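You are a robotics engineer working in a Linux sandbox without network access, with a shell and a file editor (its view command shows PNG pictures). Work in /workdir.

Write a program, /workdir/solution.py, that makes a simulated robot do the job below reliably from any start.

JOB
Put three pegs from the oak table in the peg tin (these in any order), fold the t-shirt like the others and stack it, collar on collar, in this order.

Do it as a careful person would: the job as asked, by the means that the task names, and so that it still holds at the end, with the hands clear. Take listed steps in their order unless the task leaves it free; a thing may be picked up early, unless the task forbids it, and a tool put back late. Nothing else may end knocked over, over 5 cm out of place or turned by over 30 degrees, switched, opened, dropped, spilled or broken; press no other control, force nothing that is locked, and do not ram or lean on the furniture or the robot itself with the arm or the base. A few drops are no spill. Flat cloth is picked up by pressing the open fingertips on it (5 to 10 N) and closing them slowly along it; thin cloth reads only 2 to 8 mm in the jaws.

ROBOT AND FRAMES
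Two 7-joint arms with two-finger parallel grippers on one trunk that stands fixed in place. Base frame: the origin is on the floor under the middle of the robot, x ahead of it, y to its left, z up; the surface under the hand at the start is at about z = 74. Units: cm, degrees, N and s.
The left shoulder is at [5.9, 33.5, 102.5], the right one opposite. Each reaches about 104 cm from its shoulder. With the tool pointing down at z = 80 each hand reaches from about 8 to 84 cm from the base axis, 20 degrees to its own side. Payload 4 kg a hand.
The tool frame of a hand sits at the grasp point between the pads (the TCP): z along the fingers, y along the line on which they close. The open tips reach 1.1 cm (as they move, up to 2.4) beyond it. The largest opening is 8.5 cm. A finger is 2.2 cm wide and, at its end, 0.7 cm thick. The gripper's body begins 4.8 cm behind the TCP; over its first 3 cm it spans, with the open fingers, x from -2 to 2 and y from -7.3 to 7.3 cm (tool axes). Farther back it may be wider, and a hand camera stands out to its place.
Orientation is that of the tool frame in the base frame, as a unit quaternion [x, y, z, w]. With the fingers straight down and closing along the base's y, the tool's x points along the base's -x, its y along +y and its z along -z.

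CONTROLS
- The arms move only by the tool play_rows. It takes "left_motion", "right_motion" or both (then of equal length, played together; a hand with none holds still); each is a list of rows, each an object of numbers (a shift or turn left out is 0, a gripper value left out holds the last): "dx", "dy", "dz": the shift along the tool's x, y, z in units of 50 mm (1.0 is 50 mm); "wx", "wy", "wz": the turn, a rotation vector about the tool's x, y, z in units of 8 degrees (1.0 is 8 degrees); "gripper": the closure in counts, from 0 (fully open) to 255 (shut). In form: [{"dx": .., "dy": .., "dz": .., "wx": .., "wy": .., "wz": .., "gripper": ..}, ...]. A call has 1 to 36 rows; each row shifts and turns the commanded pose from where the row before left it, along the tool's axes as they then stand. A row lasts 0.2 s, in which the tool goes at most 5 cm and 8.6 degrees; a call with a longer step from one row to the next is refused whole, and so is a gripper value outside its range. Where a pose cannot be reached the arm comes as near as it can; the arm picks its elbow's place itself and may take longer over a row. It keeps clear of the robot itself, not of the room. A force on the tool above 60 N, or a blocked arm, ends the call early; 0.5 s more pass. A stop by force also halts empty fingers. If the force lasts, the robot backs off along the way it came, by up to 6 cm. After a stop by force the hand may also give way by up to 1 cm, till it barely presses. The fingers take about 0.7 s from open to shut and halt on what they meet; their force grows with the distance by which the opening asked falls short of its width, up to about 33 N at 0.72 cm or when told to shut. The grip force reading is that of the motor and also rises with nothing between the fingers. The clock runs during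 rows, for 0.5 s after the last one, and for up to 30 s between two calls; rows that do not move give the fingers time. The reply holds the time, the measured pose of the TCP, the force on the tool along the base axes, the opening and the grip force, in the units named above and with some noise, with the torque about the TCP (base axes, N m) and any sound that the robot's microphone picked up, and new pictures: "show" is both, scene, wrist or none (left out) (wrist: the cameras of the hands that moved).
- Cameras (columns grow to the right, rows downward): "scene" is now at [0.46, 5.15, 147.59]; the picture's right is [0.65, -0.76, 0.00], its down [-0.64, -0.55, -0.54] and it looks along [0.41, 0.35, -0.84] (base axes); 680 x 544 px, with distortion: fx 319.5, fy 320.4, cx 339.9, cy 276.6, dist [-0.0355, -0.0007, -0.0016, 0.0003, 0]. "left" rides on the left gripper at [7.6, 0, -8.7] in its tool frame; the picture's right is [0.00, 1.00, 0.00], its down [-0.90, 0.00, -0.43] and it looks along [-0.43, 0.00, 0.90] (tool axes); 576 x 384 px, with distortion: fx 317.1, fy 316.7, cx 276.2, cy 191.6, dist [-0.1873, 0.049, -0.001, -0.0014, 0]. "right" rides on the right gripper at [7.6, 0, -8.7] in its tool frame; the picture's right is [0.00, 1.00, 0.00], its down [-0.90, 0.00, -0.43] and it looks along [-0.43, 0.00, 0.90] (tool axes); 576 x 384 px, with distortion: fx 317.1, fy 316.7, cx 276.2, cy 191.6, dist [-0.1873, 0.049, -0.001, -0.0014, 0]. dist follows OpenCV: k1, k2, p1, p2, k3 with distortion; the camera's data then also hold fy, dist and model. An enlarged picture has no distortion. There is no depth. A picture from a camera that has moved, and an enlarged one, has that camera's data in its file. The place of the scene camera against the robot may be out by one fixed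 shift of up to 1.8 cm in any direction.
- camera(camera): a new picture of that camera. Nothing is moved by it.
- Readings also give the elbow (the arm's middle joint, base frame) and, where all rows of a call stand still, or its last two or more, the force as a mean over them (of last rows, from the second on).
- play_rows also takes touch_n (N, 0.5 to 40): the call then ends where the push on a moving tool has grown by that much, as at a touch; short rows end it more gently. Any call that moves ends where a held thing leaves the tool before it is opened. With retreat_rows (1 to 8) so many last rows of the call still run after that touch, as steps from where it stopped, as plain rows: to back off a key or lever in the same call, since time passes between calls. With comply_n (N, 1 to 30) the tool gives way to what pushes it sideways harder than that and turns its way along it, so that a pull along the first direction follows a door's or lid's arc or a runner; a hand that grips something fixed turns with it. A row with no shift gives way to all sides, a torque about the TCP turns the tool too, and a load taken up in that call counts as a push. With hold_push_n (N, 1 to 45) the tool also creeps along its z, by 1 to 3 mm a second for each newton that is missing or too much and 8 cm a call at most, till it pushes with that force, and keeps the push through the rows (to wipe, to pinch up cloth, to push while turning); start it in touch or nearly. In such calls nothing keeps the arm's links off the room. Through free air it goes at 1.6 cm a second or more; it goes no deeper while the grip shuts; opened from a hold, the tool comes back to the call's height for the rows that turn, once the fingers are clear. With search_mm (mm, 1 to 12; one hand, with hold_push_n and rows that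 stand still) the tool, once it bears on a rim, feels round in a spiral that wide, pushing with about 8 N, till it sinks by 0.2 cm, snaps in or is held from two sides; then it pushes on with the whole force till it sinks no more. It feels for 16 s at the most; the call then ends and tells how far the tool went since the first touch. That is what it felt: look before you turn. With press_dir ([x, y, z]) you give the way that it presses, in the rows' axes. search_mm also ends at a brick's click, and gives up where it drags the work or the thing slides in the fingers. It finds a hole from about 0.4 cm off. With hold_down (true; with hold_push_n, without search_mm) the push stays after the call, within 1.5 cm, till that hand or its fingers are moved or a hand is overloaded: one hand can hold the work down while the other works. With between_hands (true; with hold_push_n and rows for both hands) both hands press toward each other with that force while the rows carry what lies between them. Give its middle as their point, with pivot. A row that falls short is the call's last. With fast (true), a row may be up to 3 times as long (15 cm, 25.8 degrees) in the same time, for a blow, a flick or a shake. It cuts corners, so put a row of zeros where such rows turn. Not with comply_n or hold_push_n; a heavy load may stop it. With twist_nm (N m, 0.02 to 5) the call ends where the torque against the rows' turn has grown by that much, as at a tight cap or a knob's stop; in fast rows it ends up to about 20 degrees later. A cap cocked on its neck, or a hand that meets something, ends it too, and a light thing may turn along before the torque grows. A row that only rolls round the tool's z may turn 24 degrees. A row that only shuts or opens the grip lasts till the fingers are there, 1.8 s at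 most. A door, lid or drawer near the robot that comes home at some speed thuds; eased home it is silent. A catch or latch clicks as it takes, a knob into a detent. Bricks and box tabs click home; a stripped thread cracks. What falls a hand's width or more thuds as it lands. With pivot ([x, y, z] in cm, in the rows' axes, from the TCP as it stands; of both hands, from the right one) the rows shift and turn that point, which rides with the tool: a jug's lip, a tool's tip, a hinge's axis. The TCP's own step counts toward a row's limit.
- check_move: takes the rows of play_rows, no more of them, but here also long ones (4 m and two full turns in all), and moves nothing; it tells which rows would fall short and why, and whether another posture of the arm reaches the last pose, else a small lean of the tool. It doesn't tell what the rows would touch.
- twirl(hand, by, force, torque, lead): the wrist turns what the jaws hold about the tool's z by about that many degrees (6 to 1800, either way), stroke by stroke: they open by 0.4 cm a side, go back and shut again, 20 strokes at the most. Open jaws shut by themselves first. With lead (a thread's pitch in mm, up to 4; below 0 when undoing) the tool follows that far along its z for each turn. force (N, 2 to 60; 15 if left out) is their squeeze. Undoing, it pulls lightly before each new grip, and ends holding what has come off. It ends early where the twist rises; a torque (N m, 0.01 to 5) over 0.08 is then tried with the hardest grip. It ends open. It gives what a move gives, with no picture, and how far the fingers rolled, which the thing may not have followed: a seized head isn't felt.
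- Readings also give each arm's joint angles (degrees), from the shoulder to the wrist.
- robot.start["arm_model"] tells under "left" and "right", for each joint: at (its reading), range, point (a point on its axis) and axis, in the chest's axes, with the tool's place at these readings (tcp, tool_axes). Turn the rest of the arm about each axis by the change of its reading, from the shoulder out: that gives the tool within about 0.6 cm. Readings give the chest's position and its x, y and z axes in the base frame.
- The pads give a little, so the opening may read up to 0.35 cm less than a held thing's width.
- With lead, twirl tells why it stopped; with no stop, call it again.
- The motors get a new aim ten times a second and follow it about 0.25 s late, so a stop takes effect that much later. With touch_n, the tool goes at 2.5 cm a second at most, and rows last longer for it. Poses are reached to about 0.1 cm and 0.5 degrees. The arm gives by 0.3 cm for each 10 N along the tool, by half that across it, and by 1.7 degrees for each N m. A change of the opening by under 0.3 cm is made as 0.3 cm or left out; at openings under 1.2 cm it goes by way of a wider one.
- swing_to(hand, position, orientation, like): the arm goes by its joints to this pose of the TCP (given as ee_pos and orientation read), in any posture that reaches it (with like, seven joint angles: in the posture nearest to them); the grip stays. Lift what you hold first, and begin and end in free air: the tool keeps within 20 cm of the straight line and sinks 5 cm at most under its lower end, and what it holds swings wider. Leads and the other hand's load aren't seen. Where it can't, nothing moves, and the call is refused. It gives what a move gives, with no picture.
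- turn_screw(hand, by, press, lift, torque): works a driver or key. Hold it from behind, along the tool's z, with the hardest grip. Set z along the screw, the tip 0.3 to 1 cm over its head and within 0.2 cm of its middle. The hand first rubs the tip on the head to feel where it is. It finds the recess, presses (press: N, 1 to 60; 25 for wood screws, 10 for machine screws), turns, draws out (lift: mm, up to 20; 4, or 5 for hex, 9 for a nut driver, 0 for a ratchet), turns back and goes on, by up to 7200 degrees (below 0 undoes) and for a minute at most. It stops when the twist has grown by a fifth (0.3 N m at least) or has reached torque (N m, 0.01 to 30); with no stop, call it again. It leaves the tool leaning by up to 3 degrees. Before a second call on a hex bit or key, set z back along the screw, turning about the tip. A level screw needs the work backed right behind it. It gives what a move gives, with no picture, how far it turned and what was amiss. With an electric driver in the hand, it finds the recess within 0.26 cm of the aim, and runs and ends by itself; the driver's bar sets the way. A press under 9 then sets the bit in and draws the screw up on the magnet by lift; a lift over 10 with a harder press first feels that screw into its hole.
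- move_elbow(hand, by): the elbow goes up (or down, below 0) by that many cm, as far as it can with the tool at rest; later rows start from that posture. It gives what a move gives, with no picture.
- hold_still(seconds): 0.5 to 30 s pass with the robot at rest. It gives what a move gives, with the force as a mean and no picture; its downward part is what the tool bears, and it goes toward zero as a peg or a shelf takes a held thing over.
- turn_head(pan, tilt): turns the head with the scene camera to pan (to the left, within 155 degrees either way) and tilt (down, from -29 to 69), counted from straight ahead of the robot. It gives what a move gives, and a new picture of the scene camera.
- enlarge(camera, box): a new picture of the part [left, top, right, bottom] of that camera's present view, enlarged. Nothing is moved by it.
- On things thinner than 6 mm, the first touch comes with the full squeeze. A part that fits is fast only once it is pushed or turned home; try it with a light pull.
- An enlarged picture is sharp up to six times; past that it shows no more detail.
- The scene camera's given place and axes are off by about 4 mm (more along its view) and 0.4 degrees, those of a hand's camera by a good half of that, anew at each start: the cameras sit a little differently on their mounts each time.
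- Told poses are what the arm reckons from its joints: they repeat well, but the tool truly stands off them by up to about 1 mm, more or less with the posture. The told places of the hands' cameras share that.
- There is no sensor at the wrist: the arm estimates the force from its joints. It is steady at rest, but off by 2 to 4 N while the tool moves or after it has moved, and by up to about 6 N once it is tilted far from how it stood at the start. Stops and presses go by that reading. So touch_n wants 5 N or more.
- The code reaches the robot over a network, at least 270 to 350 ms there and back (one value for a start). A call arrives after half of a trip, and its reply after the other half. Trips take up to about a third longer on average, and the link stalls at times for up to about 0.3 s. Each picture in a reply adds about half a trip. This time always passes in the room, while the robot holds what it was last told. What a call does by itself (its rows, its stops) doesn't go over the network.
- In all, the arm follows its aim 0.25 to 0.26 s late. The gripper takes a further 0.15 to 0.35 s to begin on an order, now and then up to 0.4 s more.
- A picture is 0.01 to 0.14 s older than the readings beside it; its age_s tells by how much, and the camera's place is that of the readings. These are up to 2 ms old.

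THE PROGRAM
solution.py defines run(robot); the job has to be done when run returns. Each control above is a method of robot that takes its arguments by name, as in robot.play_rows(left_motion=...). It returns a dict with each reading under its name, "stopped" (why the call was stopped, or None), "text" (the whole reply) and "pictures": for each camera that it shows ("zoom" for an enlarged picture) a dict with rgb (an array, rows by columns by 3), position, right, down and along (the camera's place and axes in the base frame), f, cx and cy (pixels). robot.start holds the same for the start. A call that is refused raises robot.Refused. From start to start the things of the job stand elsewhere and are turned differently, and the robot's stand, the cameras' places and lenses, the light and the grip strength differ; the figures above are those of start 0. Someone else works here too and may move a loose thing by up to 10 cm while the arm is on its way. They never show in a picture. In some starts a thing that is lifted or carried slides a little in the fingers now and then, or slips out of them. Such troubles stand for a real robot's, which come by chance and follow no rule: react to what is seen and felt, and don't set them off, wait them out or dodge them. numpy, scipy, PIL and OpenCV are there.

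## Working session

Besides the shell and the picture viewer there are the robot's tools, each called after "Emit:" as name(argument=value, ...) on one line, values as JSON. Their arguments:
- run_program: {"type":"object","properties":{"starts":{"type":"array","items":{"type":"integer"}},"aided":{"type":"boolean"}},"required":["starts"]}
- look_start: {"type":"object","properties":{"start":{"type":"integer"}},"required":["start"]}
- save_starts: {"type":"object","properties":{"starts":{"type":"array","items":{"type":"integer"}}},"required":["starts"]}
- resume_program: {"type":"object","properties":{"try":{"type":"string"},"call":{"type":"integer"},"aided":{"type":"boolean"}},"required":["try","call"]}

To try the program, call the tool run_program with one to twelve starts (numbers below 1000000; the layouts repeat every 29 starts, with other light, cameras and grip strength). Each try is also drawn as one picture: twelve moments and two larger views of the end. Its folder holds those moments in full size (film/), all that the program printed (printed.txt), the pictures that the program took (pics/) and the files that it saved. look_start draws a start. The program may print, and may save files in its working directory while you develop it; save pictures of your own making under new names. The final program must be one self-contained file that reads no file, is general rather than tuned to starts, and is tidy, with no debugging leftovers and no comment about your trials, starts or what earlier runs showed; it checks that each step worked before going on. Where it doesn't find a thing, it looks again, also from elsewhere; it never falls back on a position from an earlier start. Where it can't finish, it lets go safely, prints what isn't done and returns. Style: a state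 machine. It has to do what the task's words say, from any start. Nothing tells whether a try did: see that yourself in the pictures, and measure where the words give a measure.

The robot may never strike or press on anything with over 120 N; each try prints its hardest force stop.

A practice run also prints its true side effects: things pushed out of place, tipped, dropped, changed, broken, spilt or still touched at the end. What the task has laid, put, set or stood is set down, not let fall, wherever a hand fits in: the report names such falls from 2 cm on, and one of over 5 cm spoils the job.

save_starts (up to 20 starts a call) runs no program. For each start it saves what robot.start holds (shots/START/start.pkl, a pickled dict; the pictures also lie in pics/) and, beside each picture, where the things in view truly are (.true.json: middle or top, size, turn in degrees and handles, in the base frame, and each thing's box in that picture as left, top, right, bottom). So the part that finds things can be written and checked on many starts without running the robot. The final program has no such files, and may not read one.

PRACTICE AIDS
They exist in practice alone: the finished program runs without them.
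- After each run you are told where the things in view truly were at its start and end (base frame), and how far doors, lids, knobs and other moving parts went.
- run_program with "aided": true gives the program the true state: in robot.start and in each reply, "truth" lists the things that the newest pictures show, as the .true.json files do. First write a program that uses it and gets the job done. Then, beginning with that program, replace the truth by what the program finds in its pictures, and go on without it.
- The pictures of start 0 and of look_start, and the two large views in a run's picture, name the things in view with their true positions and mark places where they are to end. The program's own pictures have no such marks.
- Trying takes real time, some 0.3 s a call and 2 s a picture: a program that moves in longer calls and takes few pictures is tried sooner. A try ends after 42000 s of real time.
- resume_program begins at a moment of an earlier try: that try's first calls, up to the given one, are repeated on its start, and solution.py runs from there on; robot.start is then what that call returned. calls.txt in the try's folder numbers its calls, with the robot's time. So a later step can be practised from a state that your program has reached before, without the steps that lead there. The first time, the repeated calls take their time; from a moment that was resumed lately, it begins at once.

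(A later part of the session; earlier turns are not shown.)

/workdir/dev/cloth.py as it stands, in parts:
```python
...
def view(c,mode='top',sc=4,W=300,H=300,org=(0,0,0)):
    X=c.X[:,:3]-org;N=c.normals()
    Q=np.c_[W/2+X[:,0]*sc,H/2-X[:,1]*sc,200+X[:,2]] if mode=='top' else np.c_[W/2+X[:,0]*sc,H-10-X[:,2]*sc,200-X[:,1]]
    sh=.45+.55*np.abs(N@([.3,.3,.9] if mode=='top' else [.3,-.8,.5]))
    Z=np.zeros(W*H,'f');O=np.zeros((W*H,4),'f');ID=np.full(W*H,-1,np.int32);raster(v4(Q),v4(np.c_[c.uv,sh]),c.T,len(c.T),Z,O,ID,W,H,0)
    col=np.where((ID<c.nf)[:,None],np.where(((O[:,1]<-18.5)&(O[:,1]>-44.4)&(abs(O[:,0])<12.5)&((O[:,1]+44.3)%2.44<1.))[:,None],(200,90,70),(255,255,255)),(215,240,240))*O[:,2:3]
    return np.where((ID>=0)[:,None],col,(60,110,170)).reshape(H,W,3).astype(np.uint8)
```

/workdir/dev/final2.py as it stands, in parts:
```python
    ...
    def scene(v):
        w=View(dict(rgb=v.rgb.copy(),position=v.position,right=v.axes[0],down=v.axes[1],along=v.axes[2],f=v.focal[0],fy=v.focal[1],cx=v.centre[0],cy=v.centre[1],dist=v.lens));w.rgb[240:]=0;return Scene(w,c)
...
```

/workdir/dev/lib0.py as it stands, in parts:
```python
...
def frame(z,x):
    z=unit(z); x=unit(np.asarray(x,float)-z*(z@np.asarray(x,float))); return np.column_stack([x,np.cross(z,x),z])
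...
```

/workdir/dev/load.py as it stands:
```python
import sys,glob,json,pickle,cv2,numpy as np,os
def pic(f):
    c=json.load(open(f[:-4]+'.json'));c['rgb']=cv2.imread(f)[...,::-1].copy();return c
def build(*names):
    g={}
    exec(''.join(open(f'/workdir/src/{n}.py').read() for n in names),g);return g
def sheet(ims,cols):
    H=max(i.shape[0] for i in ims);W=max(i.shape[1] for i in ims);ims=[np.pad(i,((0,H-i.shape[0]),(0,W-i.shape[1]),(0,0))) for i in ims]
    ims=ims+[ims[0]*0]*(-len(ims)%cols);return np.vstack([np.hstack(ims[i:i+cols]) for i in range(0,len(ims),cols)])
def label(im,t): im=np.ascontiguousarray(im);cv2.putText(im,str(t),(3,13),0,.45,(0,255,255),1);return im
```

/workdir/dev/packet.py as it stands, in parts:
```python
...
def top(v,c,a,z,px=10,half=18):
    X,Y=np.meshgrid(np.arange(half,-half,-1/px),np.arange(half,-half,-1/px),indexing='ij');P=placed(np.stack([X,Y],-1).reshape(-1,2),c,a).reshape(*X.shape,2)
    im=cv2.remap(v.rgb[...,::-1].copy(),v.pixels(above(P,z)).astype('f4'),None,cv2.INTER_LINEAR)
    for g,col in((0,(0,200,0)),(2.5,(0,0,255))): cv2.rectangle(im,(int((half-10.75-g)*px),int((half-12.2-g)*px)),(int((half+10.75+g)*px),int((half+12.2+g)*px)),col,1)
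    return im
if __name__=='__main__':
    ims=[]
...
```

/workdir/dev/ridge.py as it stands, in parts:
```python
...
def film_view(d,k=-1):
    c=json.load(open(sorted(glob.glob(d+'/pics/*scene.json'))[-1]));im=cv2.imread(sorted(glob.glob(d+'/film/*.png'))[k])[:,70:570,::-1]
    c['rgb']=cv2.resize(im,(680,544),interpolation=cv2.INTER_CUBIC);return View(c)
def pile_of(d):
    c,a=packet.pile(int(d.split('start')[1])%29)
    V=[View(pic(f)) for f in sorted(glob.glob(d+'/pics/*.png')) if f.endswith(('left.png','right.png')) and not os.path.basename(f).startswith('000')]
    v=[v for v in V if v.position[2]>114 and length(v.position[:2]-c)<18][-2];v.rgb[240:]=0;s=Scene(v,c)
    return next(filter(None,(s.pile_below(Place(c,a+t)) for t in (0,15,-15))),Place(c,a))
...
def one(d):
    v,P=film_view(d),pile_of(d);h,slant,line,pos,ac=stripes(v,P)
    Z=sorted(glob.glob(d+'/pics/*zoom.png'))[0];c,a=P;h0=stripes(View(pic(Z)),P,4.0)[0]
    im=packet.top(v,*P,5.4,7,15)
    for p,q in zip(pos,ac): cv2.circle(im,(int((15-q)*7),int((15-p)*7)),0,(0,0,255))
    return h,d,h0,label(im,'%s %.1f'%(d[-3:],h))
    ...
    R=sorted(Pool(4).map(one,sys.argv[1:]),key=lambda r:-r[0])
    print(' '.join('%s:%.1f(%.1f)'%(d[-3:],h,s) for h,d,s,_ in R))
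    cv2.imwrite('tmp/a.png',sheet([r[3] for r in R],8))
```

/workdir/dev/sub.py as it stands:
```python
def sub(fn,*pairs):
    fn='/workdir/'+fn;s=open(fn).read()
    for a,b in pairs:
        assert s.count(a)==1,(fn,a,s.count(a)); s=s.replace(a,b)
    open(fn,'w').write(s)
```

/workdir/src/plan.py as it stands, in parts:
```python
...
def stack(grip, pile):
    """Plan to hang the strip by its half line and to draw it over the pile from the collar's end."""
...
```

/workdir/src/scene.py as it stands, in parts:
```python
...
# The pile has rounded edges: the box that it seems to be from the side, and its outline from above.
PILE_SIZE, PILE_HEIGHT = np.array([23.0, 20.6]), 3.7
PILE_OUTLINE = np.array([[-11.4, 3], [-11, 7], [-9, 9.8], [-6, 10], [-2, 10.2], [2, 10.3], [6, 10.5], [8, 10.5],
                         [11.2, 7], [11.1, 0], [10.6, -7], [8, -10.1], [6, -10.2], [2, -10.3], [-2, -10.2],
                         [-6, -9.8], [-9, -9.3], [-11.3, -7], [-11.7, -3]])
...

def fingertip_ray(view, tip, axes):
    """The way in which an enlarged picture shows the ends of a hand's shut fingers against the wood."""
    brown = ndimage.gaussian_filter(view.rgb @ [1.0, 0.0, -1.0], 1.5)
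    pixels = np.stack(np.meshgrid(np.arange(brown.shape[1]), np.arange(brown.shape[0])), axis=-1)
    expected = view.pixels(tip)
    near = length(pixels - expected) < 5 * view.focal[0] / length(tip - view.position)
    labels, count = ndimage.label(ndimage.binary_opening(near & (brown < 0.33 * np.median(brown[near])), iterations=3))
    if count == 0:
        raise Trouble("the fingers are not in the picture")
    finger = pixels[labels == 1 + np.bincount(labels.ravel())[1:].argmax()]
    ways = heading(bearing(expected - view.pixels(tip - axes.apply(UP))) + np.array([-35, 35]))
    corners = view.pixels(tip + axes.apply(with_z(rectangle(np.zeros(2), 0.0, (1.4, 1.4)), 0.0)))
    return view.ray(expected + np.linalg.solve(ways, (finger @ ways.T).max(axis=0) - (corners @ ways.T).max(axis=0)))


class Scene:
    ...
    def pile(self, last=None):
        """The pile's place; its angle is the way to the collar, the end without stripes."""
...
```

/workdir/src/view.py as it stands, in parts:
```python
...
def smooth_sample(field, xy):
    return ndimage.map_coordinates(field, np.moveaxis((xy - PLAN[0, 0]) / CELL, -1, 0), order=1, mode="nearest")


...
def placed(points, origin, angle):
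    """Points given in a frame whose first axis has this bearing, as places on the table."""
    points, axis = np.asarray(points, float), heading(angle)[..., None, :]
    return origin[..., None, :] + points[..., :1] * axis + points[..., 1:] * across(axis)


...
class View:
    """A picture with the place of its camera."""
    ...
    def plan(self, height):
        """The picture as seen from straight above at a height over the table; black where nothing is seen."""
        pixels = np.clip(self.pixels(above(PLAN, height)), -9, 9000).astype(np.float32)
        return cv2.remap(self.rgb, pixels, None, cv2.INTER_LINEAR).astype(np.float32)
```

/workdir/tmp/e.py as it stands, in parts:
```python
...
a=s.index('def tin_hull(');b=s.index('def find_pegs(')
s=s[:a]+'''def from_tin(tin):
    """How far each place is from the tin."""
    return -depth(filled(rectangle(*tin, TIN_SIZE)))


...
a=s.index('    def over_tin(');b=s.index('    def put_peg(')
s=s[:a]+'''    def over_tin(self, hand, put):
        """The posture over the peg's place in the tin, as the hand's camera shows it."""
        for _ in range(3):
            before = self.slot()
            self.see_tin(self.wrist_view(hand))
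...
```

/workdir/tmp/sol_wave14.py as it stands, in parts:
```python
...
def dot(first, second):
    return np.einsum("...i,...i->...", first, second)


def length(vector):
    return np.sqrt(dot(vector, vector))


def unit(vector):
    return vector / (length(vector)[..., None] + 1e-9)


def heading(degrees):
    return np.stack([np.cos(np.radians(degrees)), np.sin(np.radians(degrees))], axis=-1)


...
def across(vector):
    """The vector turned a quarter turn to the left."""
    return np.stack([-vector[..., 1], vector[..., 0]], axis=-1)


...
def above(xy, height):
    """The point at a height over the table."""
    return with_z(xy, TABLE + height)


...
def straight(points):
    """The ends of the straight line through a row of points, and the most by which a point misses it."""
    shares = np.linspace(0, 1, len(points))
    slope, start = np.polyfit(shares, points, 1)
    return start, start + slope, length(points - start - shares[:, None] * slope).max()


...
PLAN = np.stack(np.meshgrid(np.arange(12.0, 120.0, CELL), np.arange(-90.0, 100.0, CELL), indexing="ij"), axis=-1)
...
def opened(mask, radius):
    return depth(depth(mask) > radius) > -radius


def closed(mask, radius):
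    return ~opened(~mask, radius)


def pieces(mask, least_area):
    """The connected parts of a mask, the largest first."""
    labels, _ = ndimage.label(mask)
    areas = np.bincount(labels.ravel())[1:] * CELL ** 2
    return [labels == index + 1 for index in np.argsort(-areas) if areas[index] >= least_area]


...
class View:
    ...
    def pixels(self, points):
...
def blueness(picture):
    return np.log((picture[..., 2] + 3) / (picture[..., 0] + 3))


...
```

View /workdir/tmp/a.png

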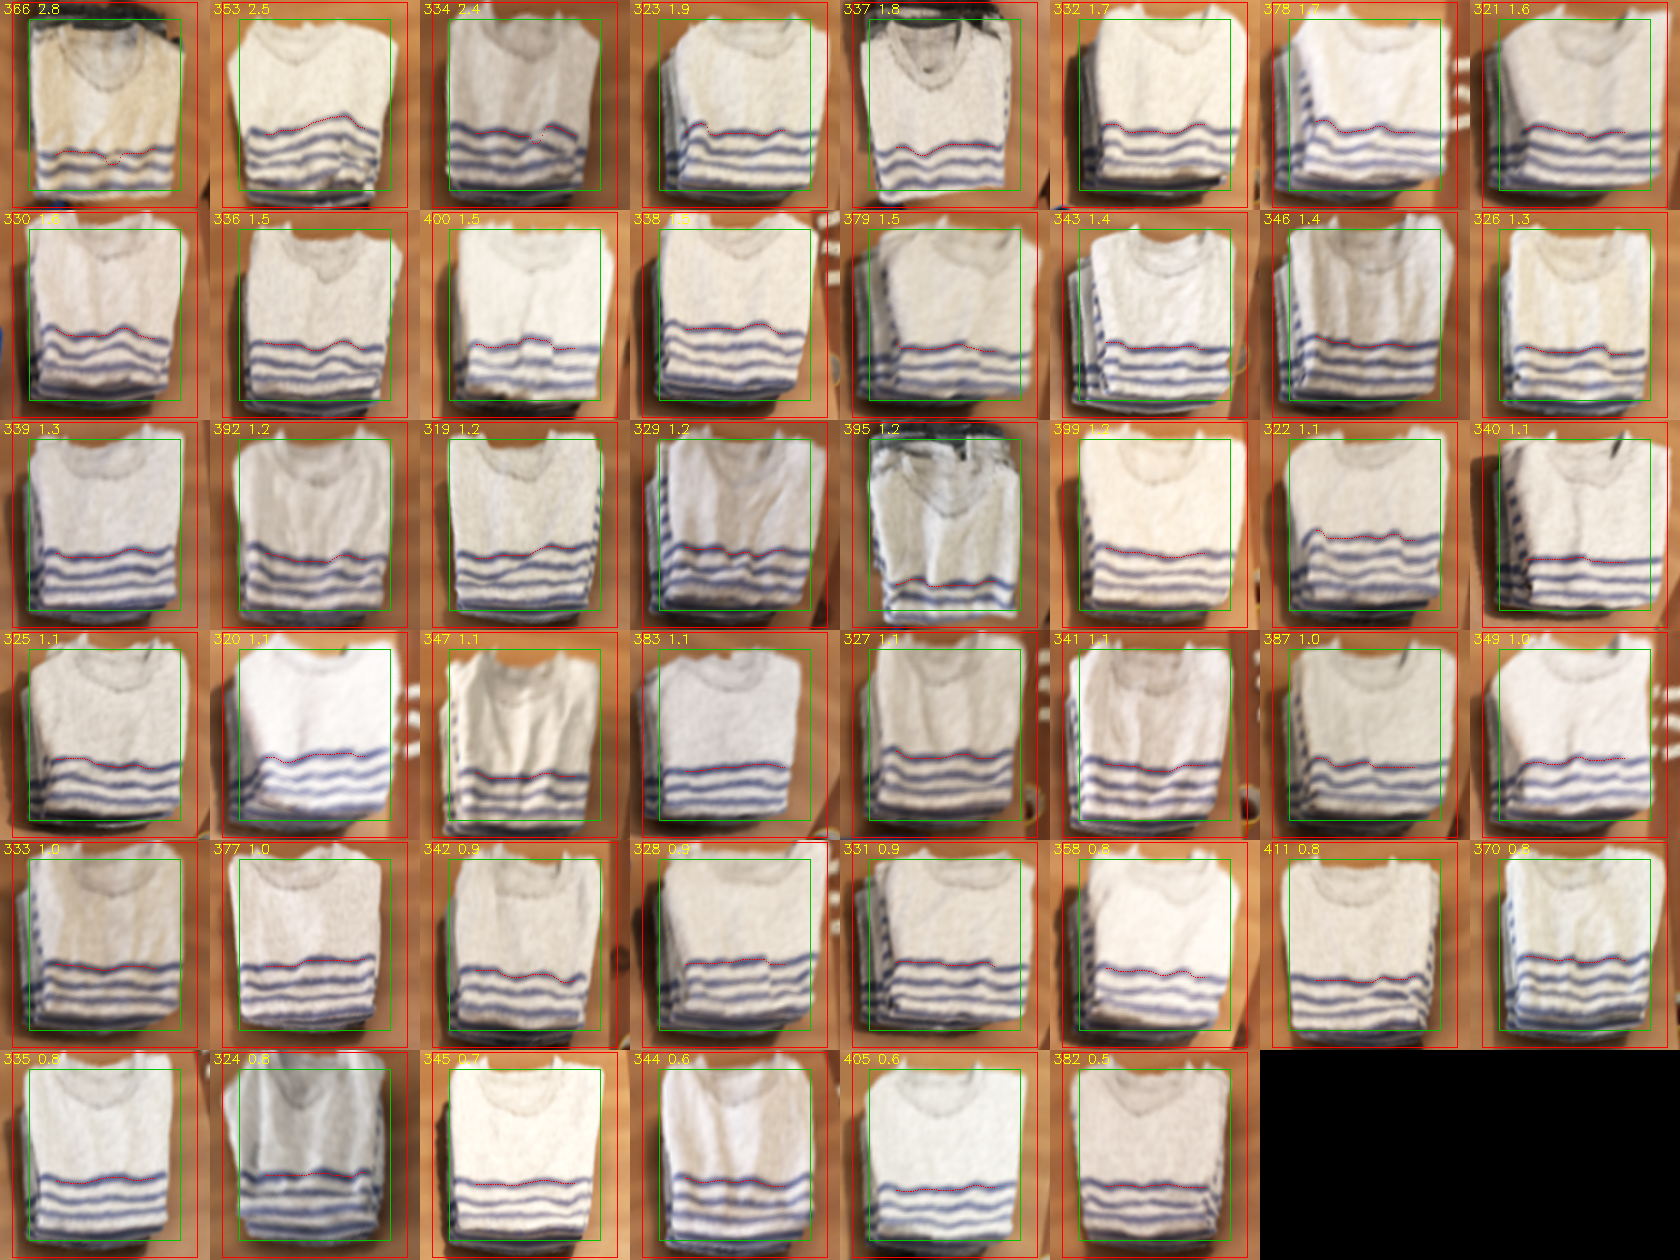

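```bash
cd /workdir && cat dev/sub.py dev/mk.sh; diff -rq src old14; sed -n 1,110p src/arms.py; ls runs | sed 's/_.*//' | uniq -c | tr '\n' ' '
```

```text
def sub(fn,*pairs):
    fn='/workdir/'+fn;s=open(fn).read()
    for a,b in pairs:
        assert s.count(a)==1,(fn,a,s.count(a)); s=s.replace(a,b)
    open(fn,'w').write(s)
#!/bin/bash
# mk.sh OUT [trace]
cd /workdir; cat src/arms.py src/view.py src/scene.py src/shirt.py src/plan.py src/job.py > $1
[ -n "$2" ] && cat dev/trace.py >> $1
exit 0
"""Put three pegs in the peg tin, then fold the t-shirt and stack it on the pile.

The heaped shirt is hung up and drawn out on the table till it lies flat, front up. Its sides are then folded under,
and the strip is hung by its middle and drawn over the pile, so that the collar comes to lie on top. The steps are the
states of `Job`, at the end of this file. Lengths are in cm, angles in degrees and forces in N, all in the base frame.
"""
import re
from collections import namedtuple
from contextlib import suppress
from functools import partial
from itertools import product

import cv2
import numpy as np
from scipy import ndimage, optimize
from scipy.spatial.transform import Rotation

HANDS = ("left", "right")
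SIDE = {"left": 1, "right": -1}
SHOULDER = {hand: np.array([6.0, 33.0 * SIDE[hand], 102.5]) for hand in HANDS}
UPPER_ARM, FOREARM, HAND_LENGTH = 42.1, 31.4, 33.35
FINGER = 2.4  # from the TCP to the ends of the shut fingers
TABLE = 74.0
UP = np.array([0.0, 0.0, 1.0])


class Trouble(Exception):
    """A step did not go as it should."""


class OutOfSight(Trouble):
    """A thing is not in the head's picture."""


# ---------------------------------------------------------------- geometry

def dot(first, second):
    return np.einsum("...i,...i->...", first, second)


def length(vector):
    return np.sqrt(dot(vector, vector))


def unit(vector):
    return vector / (length(vector)[..., None] + 1e-9)


def heading(degrees):
    return np.stack([np.cos(np.radians(degrees)), np.sin(np.radians(degrees))], axis=-1)


def bearing(vector):
    return np.degrees(np.arctan2(vector[..., 1], vector[..., 0]))


def wrap(degrees, period=360.0):
    return (degrees + period / 2) % period - period / 2


def across(vector):
    """The vector turned a quarter turn to the left."""
    return np.stack([-vector[..., 1], vector[..., 0]], axis=-1)


def with_z(xy, z):
    return np.stack(np.broadcast_arrays(xy[..., 0], xy[..., 1], z), axis=-1)


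def above(xy, height):
    """The point at a height over the table."""
    return with_z(xy, TABLE + height)


def grid(*ranges):
    """Every combination of the ranges' values, one flat array for each range."""
    return [values.ravel() for values in np.meshgrid(*ranges, indexing="ij")]


def straight(points):
    """The ends of the straight line through a row of points, and the most by which a point misses it."""
    shares = np.linspace(0, 1, len(points))
    slope, start = np.polyfit(shares, points, 1)
    return start, start + slope, length(points - start - shares[:, None] * slope).max()


def over(value, easy, limit):
    """A cost that is zero as far as `easy`, one at `limit` and steep beyond it."""
    share = np.maximum((value - easy) / (limit - easy), 0)
    return np.minimum(share, 1) ** 3 + 30 * np.maximum(share - 1, 0)


# ---------------------------------------------------------------- postures

# The fingertips' place, the way the fingers point, and the bearing of the camera's side of the hand.
Posture = namedtuple("Posture", "tip pointing yaw cost opening", defaults=(0.0, None))


def aim(direction, lean):
    """Straight down, leant toward a bearing."""
    return with_z(heading(direction) * np.sin(np.radians(lean))[..., None], -np.cos(np.radians(lean)))


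def camera_side(pointing, yaw):
    level = with_z(heading(yaw), 0.0)
    return unit(level - pointing * dot(level, pointing)[..., None])


def tool_axes(posture):
    side = camera_side(posture.pointing, posture.yaw)
      1 003       1 004      12 005       6 006       6 007       6 008       6 009       1 010       1 011       6 012       6 013      12 014      12 015       6 016       1 017       1 018       6 019       8 020       1 021      12 022       1 023      12 024       6 025       8 026       6 027      12 028      12 029      10 030      12 031 
```

```bash
cd /workdir && python3 - <<'EOF'
import sys;sys.path.insert(0,'dev')
from sub import sub
sub('src/scene.py' if 'def fingertip_ray' in open('src/scene.py').read() else 'src/view.py',
('''def fingertip_ray(view, tip, axes):''','''def first_stripe(view, pile):
    """The middle line of the stripe nearest to the collar on the stacked shirt, in the pile's frame."""
    along, aside = np.arange(4, -12, -0.1), np.arange(-7, 7.1, 0.25)
    places = placed(np.stack(np.meshgrid(along, aside), axis=-1), *pile)
    dark = ndimage.gaussian_filter(-np.log(smooth_sample(view.plan(STACK_HEIGHT)[..., 0], places) + 3), (1, 2))
    dark -= ndimage.grey_opening(dark, (1, 25))
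    dark = np.minimum(dark / np.median(dark.max(axis=1)), 0.7)
    scores = dark - np.maximum.accumulate(np.pad(dark, ((0, 0), (14, 0)))[:, :-14], axis=1)
    jumps = 0.6 * abs(along - along[:, None])
    for row in range(1, len(scores)):
        scores[row] += (scores[row - 1] - jumps).max(axis=1)
    way = [scores[-1].argmax()]
    for row in scores[-2::-1]:
        way.append((row - jumps[way[-1]]).argmax())
    return np.stack([ndimage.gaussian_filter1d(along[way[::-1]], 1), aside], axis=-1)


def waviness(view, pile):
    """How high the waves in the stacked shirt are, from how far a slanted view shows its first stripe bent."""
    stripe, ray = first_stripe(view, pile), above(pile.centre, STACK_HEIGHT) - view.position
    start, end, _ = straight(stripe)
    slant = max(abs(dot(ray[:2], heading(pile.angle)) / ray[2]), 0.6)
    return np.ptp(dot(stripe, unit(across(end - start)))) / slant


def fingertip_ray(view, tip, axes):'''),
('PILE_SIZE, PILE_HEIGHT = np.array([23.0, 20.6]), 3.7\n','PILE_SIZE, PILE_HEIGHT = np.array([23.0, 20.6]), 3.7\nSTACK_HEIGHT = 5.6  # with the shirt on it\n'))
EOF
cat > dev/ridge2.py <<'EOF'
"""ridge2.py RUNS: the program's waviness on the sharp end pictures (where a run has one) beside that of the film."""
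from load import *
globals().update(build('arms','view','scene'))
import packet,ridge
from multiprocessing import Pool
def draw(v,P,t):
    im=packet.top(v,*P,STACK_HEIGHT,8,15)
    for p,q in first_stripe(v,P): cv2.circle(im,(int((15-q)*8),int((15-p)*8)),0,(0,0,255))
    return label(im,t)
def one(d):
    try:
        F=sorted(glob.glob(d+'/pics/*.png'));P=ridge.pile_of(d)
        n=lambda f:int(os.path.basename(f)[:3])
        last=max(n(f) for f in F if f.endswith(('left.png','right.png')) and length(View(pic(f)).position[:2]-P.centre)<18 and View(pic(f)).position[2]>114)
        Z=[f for f in F if f.endswith('zoom.png') and n(f)>last]
        fv=ridge.film_view(d);hf=waviness(fv,P)
        if os.environ.get('FILM'): return hf,d,hf,draw(fv,P,'%s %.1f'%(d[-3:],hf))
        if not Z: return None
        v=View(pic(Z[0]));h=waviness(v,P);return h,d,hf,draw(v,P,'%s %.1f (film %.1f)'%(d[-3:],h,hf))
    except Exception as e: print(d,repr(e))
if __name__=='__main__':
    R=sorted(filter(None,Pool(4).map(one,sys.argv[1:])),key=lambda r:-r[0])
    print(' '.join('%s:%.1f(%.1f)'%(d[-3:],h,s) for h,d,s,_ in R))
    cv2.imwrite('tmp/a.png',sheet([r[3] for r in R],7))
EOF
python3 dev/ridge2.py runs/02[4-9]_* runs/03[01]_*
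```

```text
runs/025_start0 IndexError('list index out of range')
runs/025_start1 IndexError('list index out of range')
runs/025_start13 IndexError('list index out of range')
runs/026_start16 IndexError('list index out of range')
runs/026_start18 IndexError('list index out of range')
runs/026_start2 IndexError('list index out of range')
runs/026_start22 IndexError('list index out of range')
runs/026_start23 IndexError('list index out of range')
runs/027_start23 IndexError('list index out of range')
runs/027_start5 IndexError('list index out of range')
runs/025_start18 IndexError('list index out of range')
runs/025_start22 IndexError('list index out of range')
runs/025_start9 IndexError('list index out of range')
runs/026_start0 IndexError('list index out of range')
runs/026_start13 IndexError('list index out of range')
runs/026_start9 IndexError('list index out of range')
runs/027_start11 IndexError('list index out of range')
runs/027_start16 IndexError('list index out of range')
runs/027_start2 IndexError('list index out of range')
runs/027_start22 IndexError('list index out of range')
312:3.8(4.5) 313:1.4(1.5) 400:1.2(1.2) 399:1.2(1.2) 325:1.1(1.1) 383:0.9(0.9) 296:0.9(1.2) 341:0.8(0.8) 342:0.7(0.6) 343:0.6(0.7) 370:0.4(0.3)
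```

View /workdir/tmp/a.png

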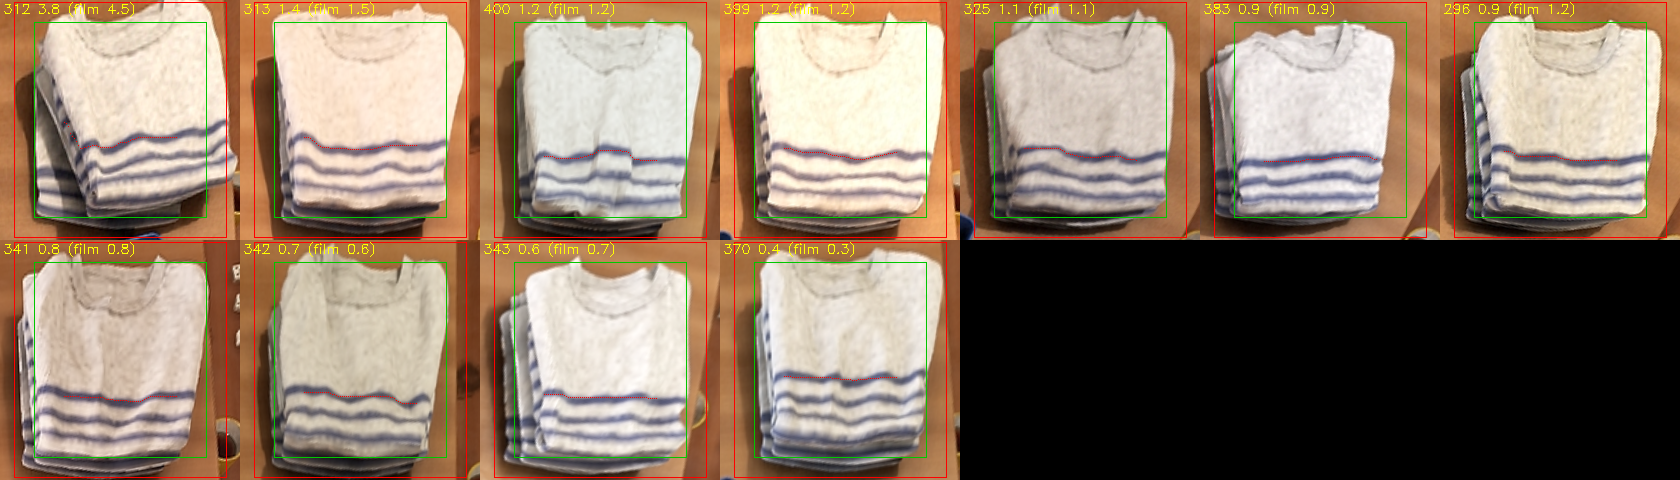

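```bash
cd /workdir && python3 - <<'EOF'
import sys;sys.path.insert(0,'dev')
from sub import sub
f='src/scene.py' if 'def fingertip_ray' in open('src/scene.py').read() else 'src/view.py'
sub(f,('STACK_HEIGHT = 5.6','STACK_HEIGHT = 6.6'),
('''    dark = np.minimum(dark / np.median(dark.max(axis=1)), 0.7)
''','''    dark = np.sqrt(dark / dark.max())
'''),('jumps = 0.6 * abs','jumps = 0.3 * abs'))
s=open('dev/ridge2.py').read()
s=s.replace("if os.environ.get('FILM'): return hf,d,hf,draw(fv,P,'%s %.1f'%(d[-3:],hf))","""if os.environ.get('FILM'):
            p,q=first_stripe(fv,P).T;r=lambda k:np.ptp(p-np.polyval(np.polyfit(q,p,k),q));h2=hf*r(2)/r(1)
            return hf,d,h2,draw(fv,P,'%s %.1f bowed %.1f'%(d[-3:],hf,h2))""")
open('dev/ridge2.py','w').write(s)
EOF
python3 dev/ridge2.py runs/024_* runs/02[89]_* runs/03[01]_*; cp tmp/a.png tmp/b.png; FILM=1 python3 dev/ridge2.py runs/02[89]_* runs/03[01]_*
```

```text
312:3.9(4.3) 343:1.5(1.5) 400:1.5(1.5) 313:1.5(1.5) 296:1.3(1.3) 383:1.3(1.2) 399:1.2(1.1) 325:1.1(1.0) 341:1.1(1.0) 370:1.0(1.0) 342:0.9(0.9)
366:2.8(2.0) 334:2.4(2.3) 353:2.3(1.6) 323:1.9(1.5) 332:1.8(1.2) 337:1.7(1.6) 330:1.6(1.3) 378:1.6(1.4) 321:1.5(1.1) 338:1.5(1.2) 343:1.5(1.3) 379:1.5(1.1) 400:1.5(1.4) 336:1.4(1.3) 395:1.3(1.5) 326:1.3(1.3) 331:1.3(1.3) 319:1.2(1.2) 392:1.2(1.2) 346:1.2(0.8) 383:1.2(0.6) 349:1.1(0.9) 322:1.1(1.1) 399:1.1(0.5) 329:1.1(1.0) 387:1.1(1.1) 339:1.1(1.1) 325:1.0(1.0) 341:1.0(0.7) 377:1.0(1.0) 370:1.0(0.8) 320:0.9(1.2) 333:0.9(0.8) 342:0.9(0.9) 411:0.8(0.7) 340:0.8(0.7) 347:0.8(0.8) 358:0.8(0.8) 324:0.8(0.9) 335:0.7(0.6) 328:0.7(0.6) 327:0.7(0.7) 345:0.6(0.6) 344:0.6(0.6) 405:0.5(0.5) 382:0.5(0.4)
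```

View /workdir/tmp/a.png

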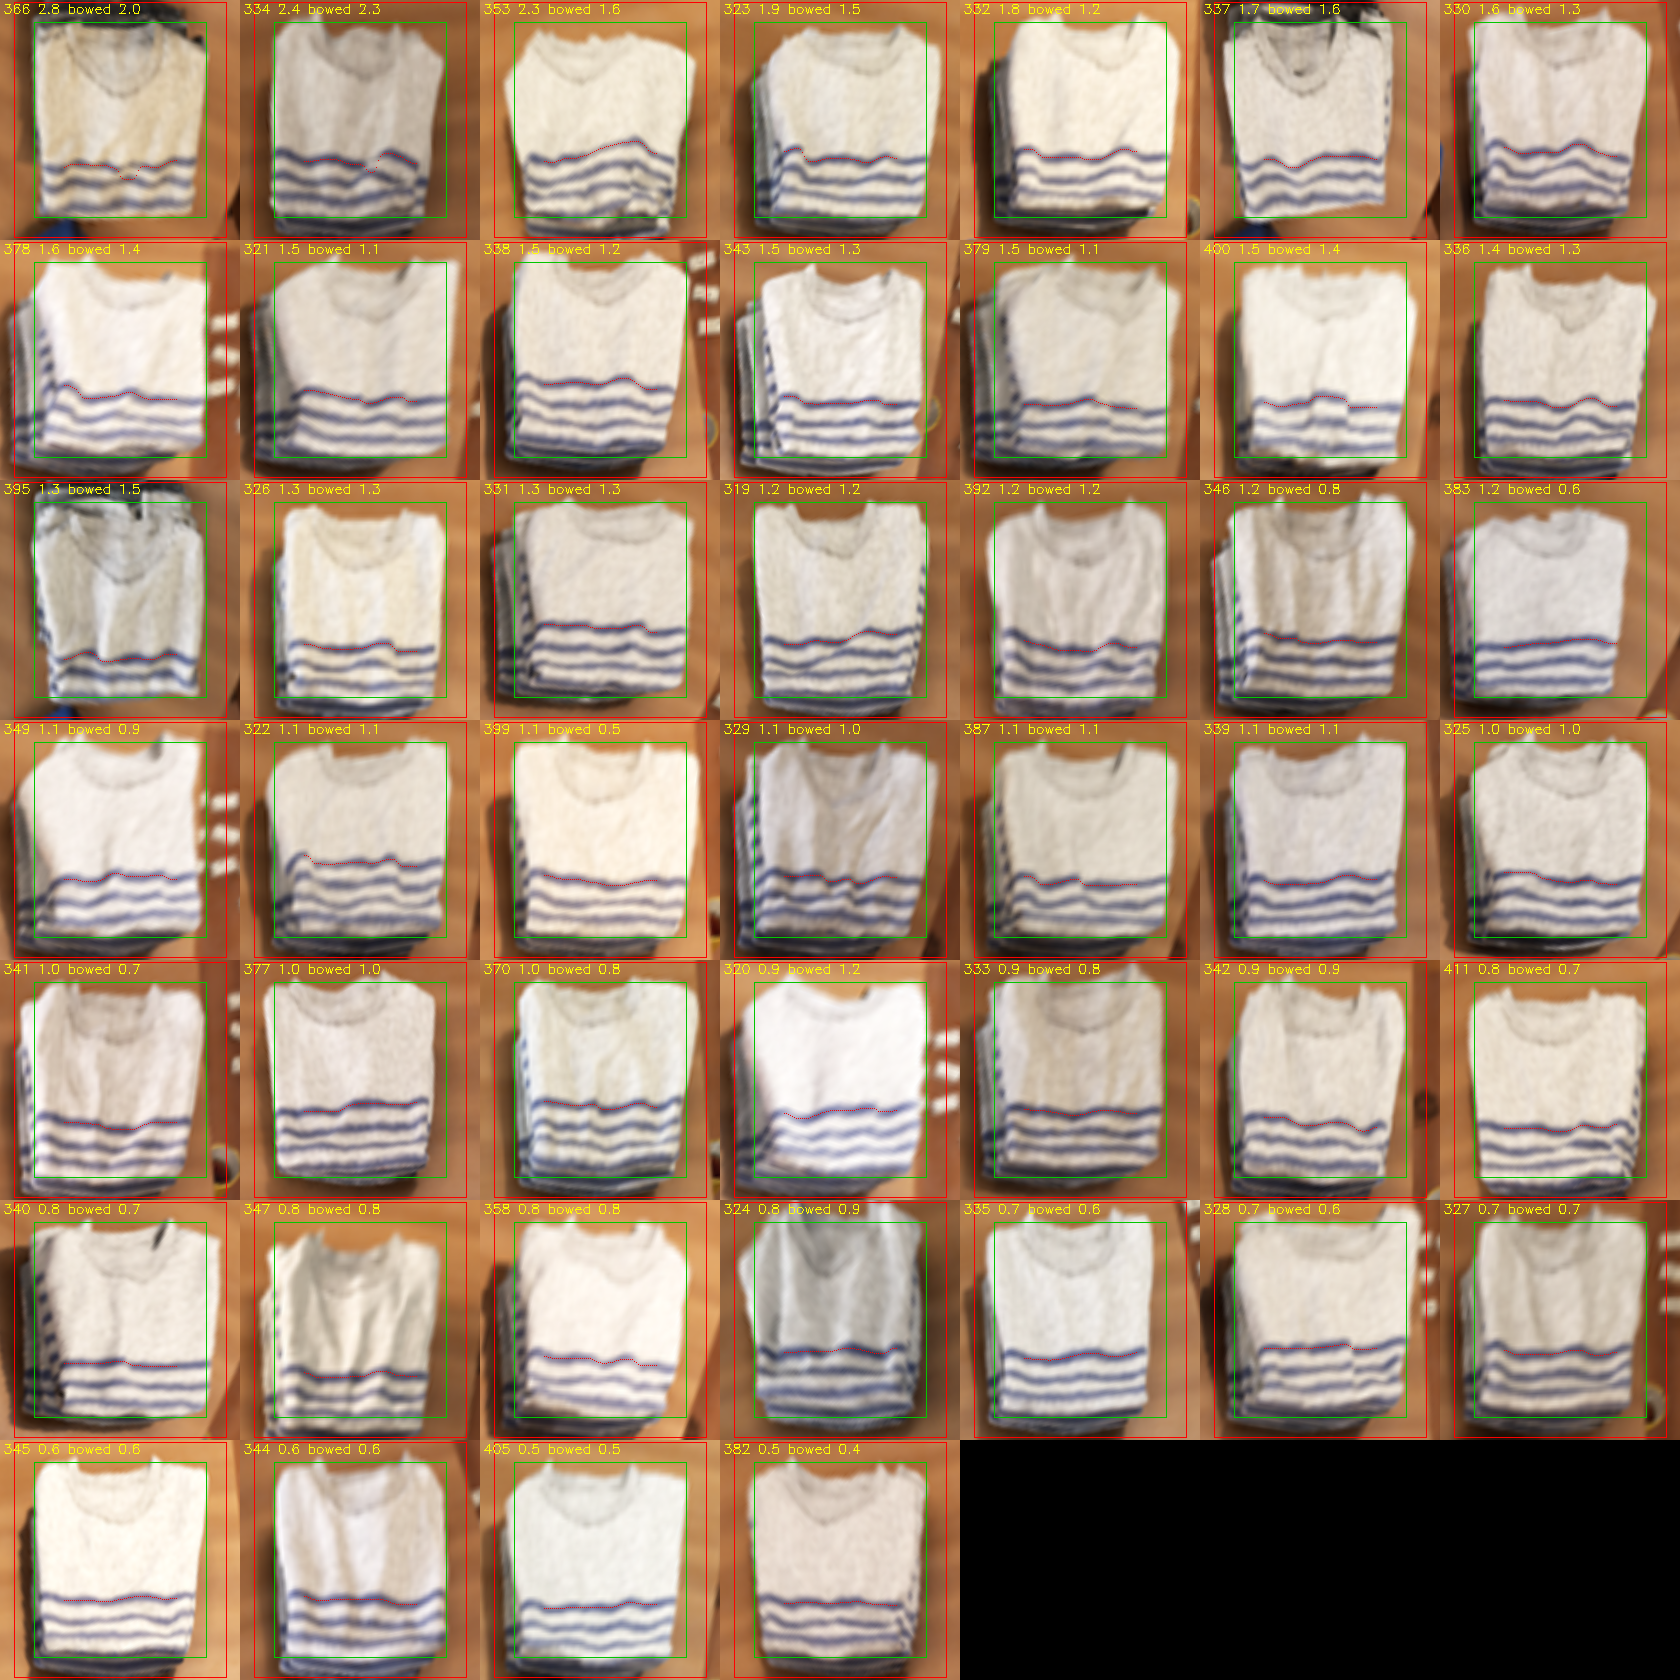

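```bash
cd /workdir && grep -n "def tuck" -A75 src/plan.py; grep -n "FOLD_WIDTH\|CREEP\|SECOND_CREASE\|WIDE_OPENING" src/{arms,view,scene,shirt,plan}.py
cat > dev/strips.py <<'EOF'
"""strips.py RUNS: the last three head pictures before the final stacking, cropped to the shirt, and the end."""
from load import *
globals().update(build('arms','view','scene'))
import packet,ridge
ims=[]
for d in sys.argv[1:]:
    F=sorted(glob.glob(d+'/pics/*.png'));P=ridge.pile_of(d);n=lambda f:int(os.path.basename(f)[:3])
    H=[f for f in F if f.endswith(('left.png','right.png')) and length(View(pic(f)).position[:2]-P.centre)<18 and View(pic(f)).position[2]>114]
    Z=[f for f in F if f.endswith('zoom.png') and n(f)<n(H[-2])][-2:]
    for f in Z:
        v=View(pic(f));pl=v.plan(1);w=opened((blueness(pl)>np.median(blueness(pl)[length(PLAN-[60,15])<30])*0+np.percentile(blueness(pl)[pl.sum(-1)>0],30)+.45)&(pl.mean(-1)>60)&(length(PLAN-P.centre)>19),.5)
        piece=pieces(closed(w,1),100)[0];xy=PLAN[piece];c=xy.mean(0);u=np.linalg.svd(xy-c,full_matrices=False)[2][0]
        X,Y=np.meshgrid(np.arange(19,-19,-1/7),np.arange(28,-28,-1/7),indexing='ij');Q=c+Y[...,None]*u-X[...,None]*across(u)
        ims.append(label(cv2.remap(v.rgb[...,::-1].copy(),v.pixels(above(Q,1)).astype('f4'),None,cv2.INTER_CUBIC),d[-3:]+' '+os.path.basename(f)))
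cv2.imwrite('tmp/a.png',sheet(ims,4))
EOF
python3 dev/strips.py runs/029_start334 runs/028_start323 runs/030_start332 runs/029_start337 runs/028_start330 runs/031_start378 runs/031_start400 runs/031_start395 runs/031_start382 runs/031_start405 runs/029_start344 runs/030_start345
```

```text
222:def tuck(grip, inward):
223-    """Plan to lift a fold line till the side beyond it hangs, and to lay the line down again over that side."""
224-    stops = [(grip.middle + shift * heading(inward), grip.angle, height)
225-             for shift, height in ((5, 8), (14.5, 16), (8, 9), (2, 3), (-0.5, 1))]
226-    return best_lay(grip, stops, inward, np.zeros(1))
227-
228-
229-def stack_grips(middle, collar, pile):
230-    """The upright grips on a strip's half line, with each camera facing either way; `collar` is the strip's bearing."""
231-    order = HANDS if dot(heading(pile.angle), pile.centre) > 0 else HANDS[::-1]
232-    angle = collar + 90
233-    tips = line_ends(order, middle, angle, STACK_SPAN, 0)
234-    options = [[pinch_posture(hand, tips[hand], angle, 8, partner(tips, hand), 22, [flip]) for flip in (0.0, 180.0)]
235-               for hand in order]
236-    return [Grip(dict(zip(order, postures)), middle, angle, STACK_SPAN, steady=True) for postures in product(*options)]
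237-
238-
239-def stack_cost(middle, collar, pile):
240-    """About what it costs to pinch a strip and to turn it to the pile's bearing."""
241-    turn, costs = wrap(pile.angle - collar), []
242-    for grip in stack_grips(middle, collar, pile):
243-        twists = [abs(p.yaw + turn - outward(hand, pile.centre)) for hand, p in grip.postures.items()]
244-        costs.append(total(grip.postures) + sum(over(twist, 100, 160) for twist in twists))
245-    return np.minimum(np.min(costs, axis=0) + (turn / 60) ** 2, 30)
246-
247-
248-def stack(grip, pile):
249-    """Plan to hang the strip by its half line and to draw it over the pile from the collar's end."""
250-    angle, back = grip.angle + wrap(pile.angle + 90 - grip.angle), heading(pile.angle)
251-    end, short = pile.centre - (SHIRT_LENGTH / 4 - WIDE_OPENING / 2 + 0.7) * back, np.arange(0.0, 6)
252-    run, hang = (24.5 - short)[:, None], PILE_HEIGHT + SHIRT_LENGTH / 2
253-    stops = [(grip.middle, grip.angle, 14),
254-             (grip.middle, grip.angle, hang),
255-             ((grip.middle + end + run * back) / 2, (grip.angle + angle) / 2, hang),
256-             (end + run * back, angle, hang - 0.5),
257-             (end + np.minimum(run, 23) * back, angle, hang - 3),
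258-             (end + 13 * back, angle, PILE_HEIGHT + 12),
259-             (end + 2.5 * back, angle, PILE_HEIGHT + 3.5),
260-             (end, angle, PILE_HEIGHT + 1.8)]
261-    return best_lay(grip, stops, pile.angle, 0.4 * short)
262-
263-
264-# ---- the ways to hang the shirt, and what each leaves to do
265-
266-def fan(outline_half):
267-    """Hanging places all over a shape, given by its half width at some distances down."""
268-    downs, shares = grid(np.linspace(0, outline_half[-1][0], 11), np.linspace(-1, 1, 9))
269-    return np.stack([downs, shares * np.interp(downs, *np.transpose(outline_half))], axis=-1)
270-
271-
272-def plan_cone(grip, room):
273-    """From one end the shirt hangs as a cone, whose other end is a corner."""
274-    def ahead(lying):
275-        return np.mean([grip_cost(room, lying([[0, 0], [48, aside]]), 45) for aside in (-7, 7)], axis=0)
276-
277-    return spread(grip, room, fan([[0, 4], [18, 11], [38, 16], [50, 13]]), (1, -1), ahead)
278-
279-
280-def plan_pair(grip, room):
281-    """Between two ends the shirt hangs as a triangle, or by its sleeves."""
282-    def ahead(lying):
283-        return np.mean([grip_cost(room, lying([[0, way * 24], [32, way * 7]]), 45) for way in (1, -1)], axis=0)
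284-
285-    return spread(grip, room, fan([[0, 27], [14, 24], [28, 20], [38, 12]]), (1, -1), ahead)
286-
287-
288-def fold_pinches(side):
289-    """The places of the pattern that are pinched for a side's fold: at the shoulder and at the hem."""
290-    return np.array([[43.5, side * FOLD_LINE], [2.0, side * FOLD_LINE]])
291-
292-
293-def collar_bearing(lying, ends):
294-    hem, collar = np.moveaxis(lying(hung([[0, 0], [SHIRT_LENGTH, 0]], *ends)), -2, 0)
295-    return bearing(collar - hem)
296-
297-
src/shirt.py:12:FOLD_WIDTH = 19.7  # between the side folds; hung by its middle, the strip widens to the pile's size at its ends
src/shirt.py:13:FIRST_CREASE, SECOND_CREASE = 0.55, 0.25  # how far beyond the pinches the creases of the side folds form
src/shirt.py:14:CREEP = 0.6  # how far the first crease rolls outward while the second side is folded
src/shirt.py:15:FOLD_LINE = FOLD_WIDTH / 2 - FIRST_CREASE - CREEP  # from the middle line to the pinches
src/plan.py:9:PINCH_OPENING, WIDE_OPENING, RELEASE_OPENING = 4.0, 7.0, 3.0  # a pinch draws up a ridge of half its opening
src/plan.py:12:STRIP = np.stack(grid(np.linspace(0, SHIRT_LENGTH - 2, 10), np.linspace(-0.5, 0.5, 5) * FOLD_WIDTH), axis=-1)
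src/plan.py:251:    end, short = pile.centre - (SHIRT_LENGTH / 4 - WIDE_OPENING / 2 + 0.7) * back, np.arange(0.0, 6)
```

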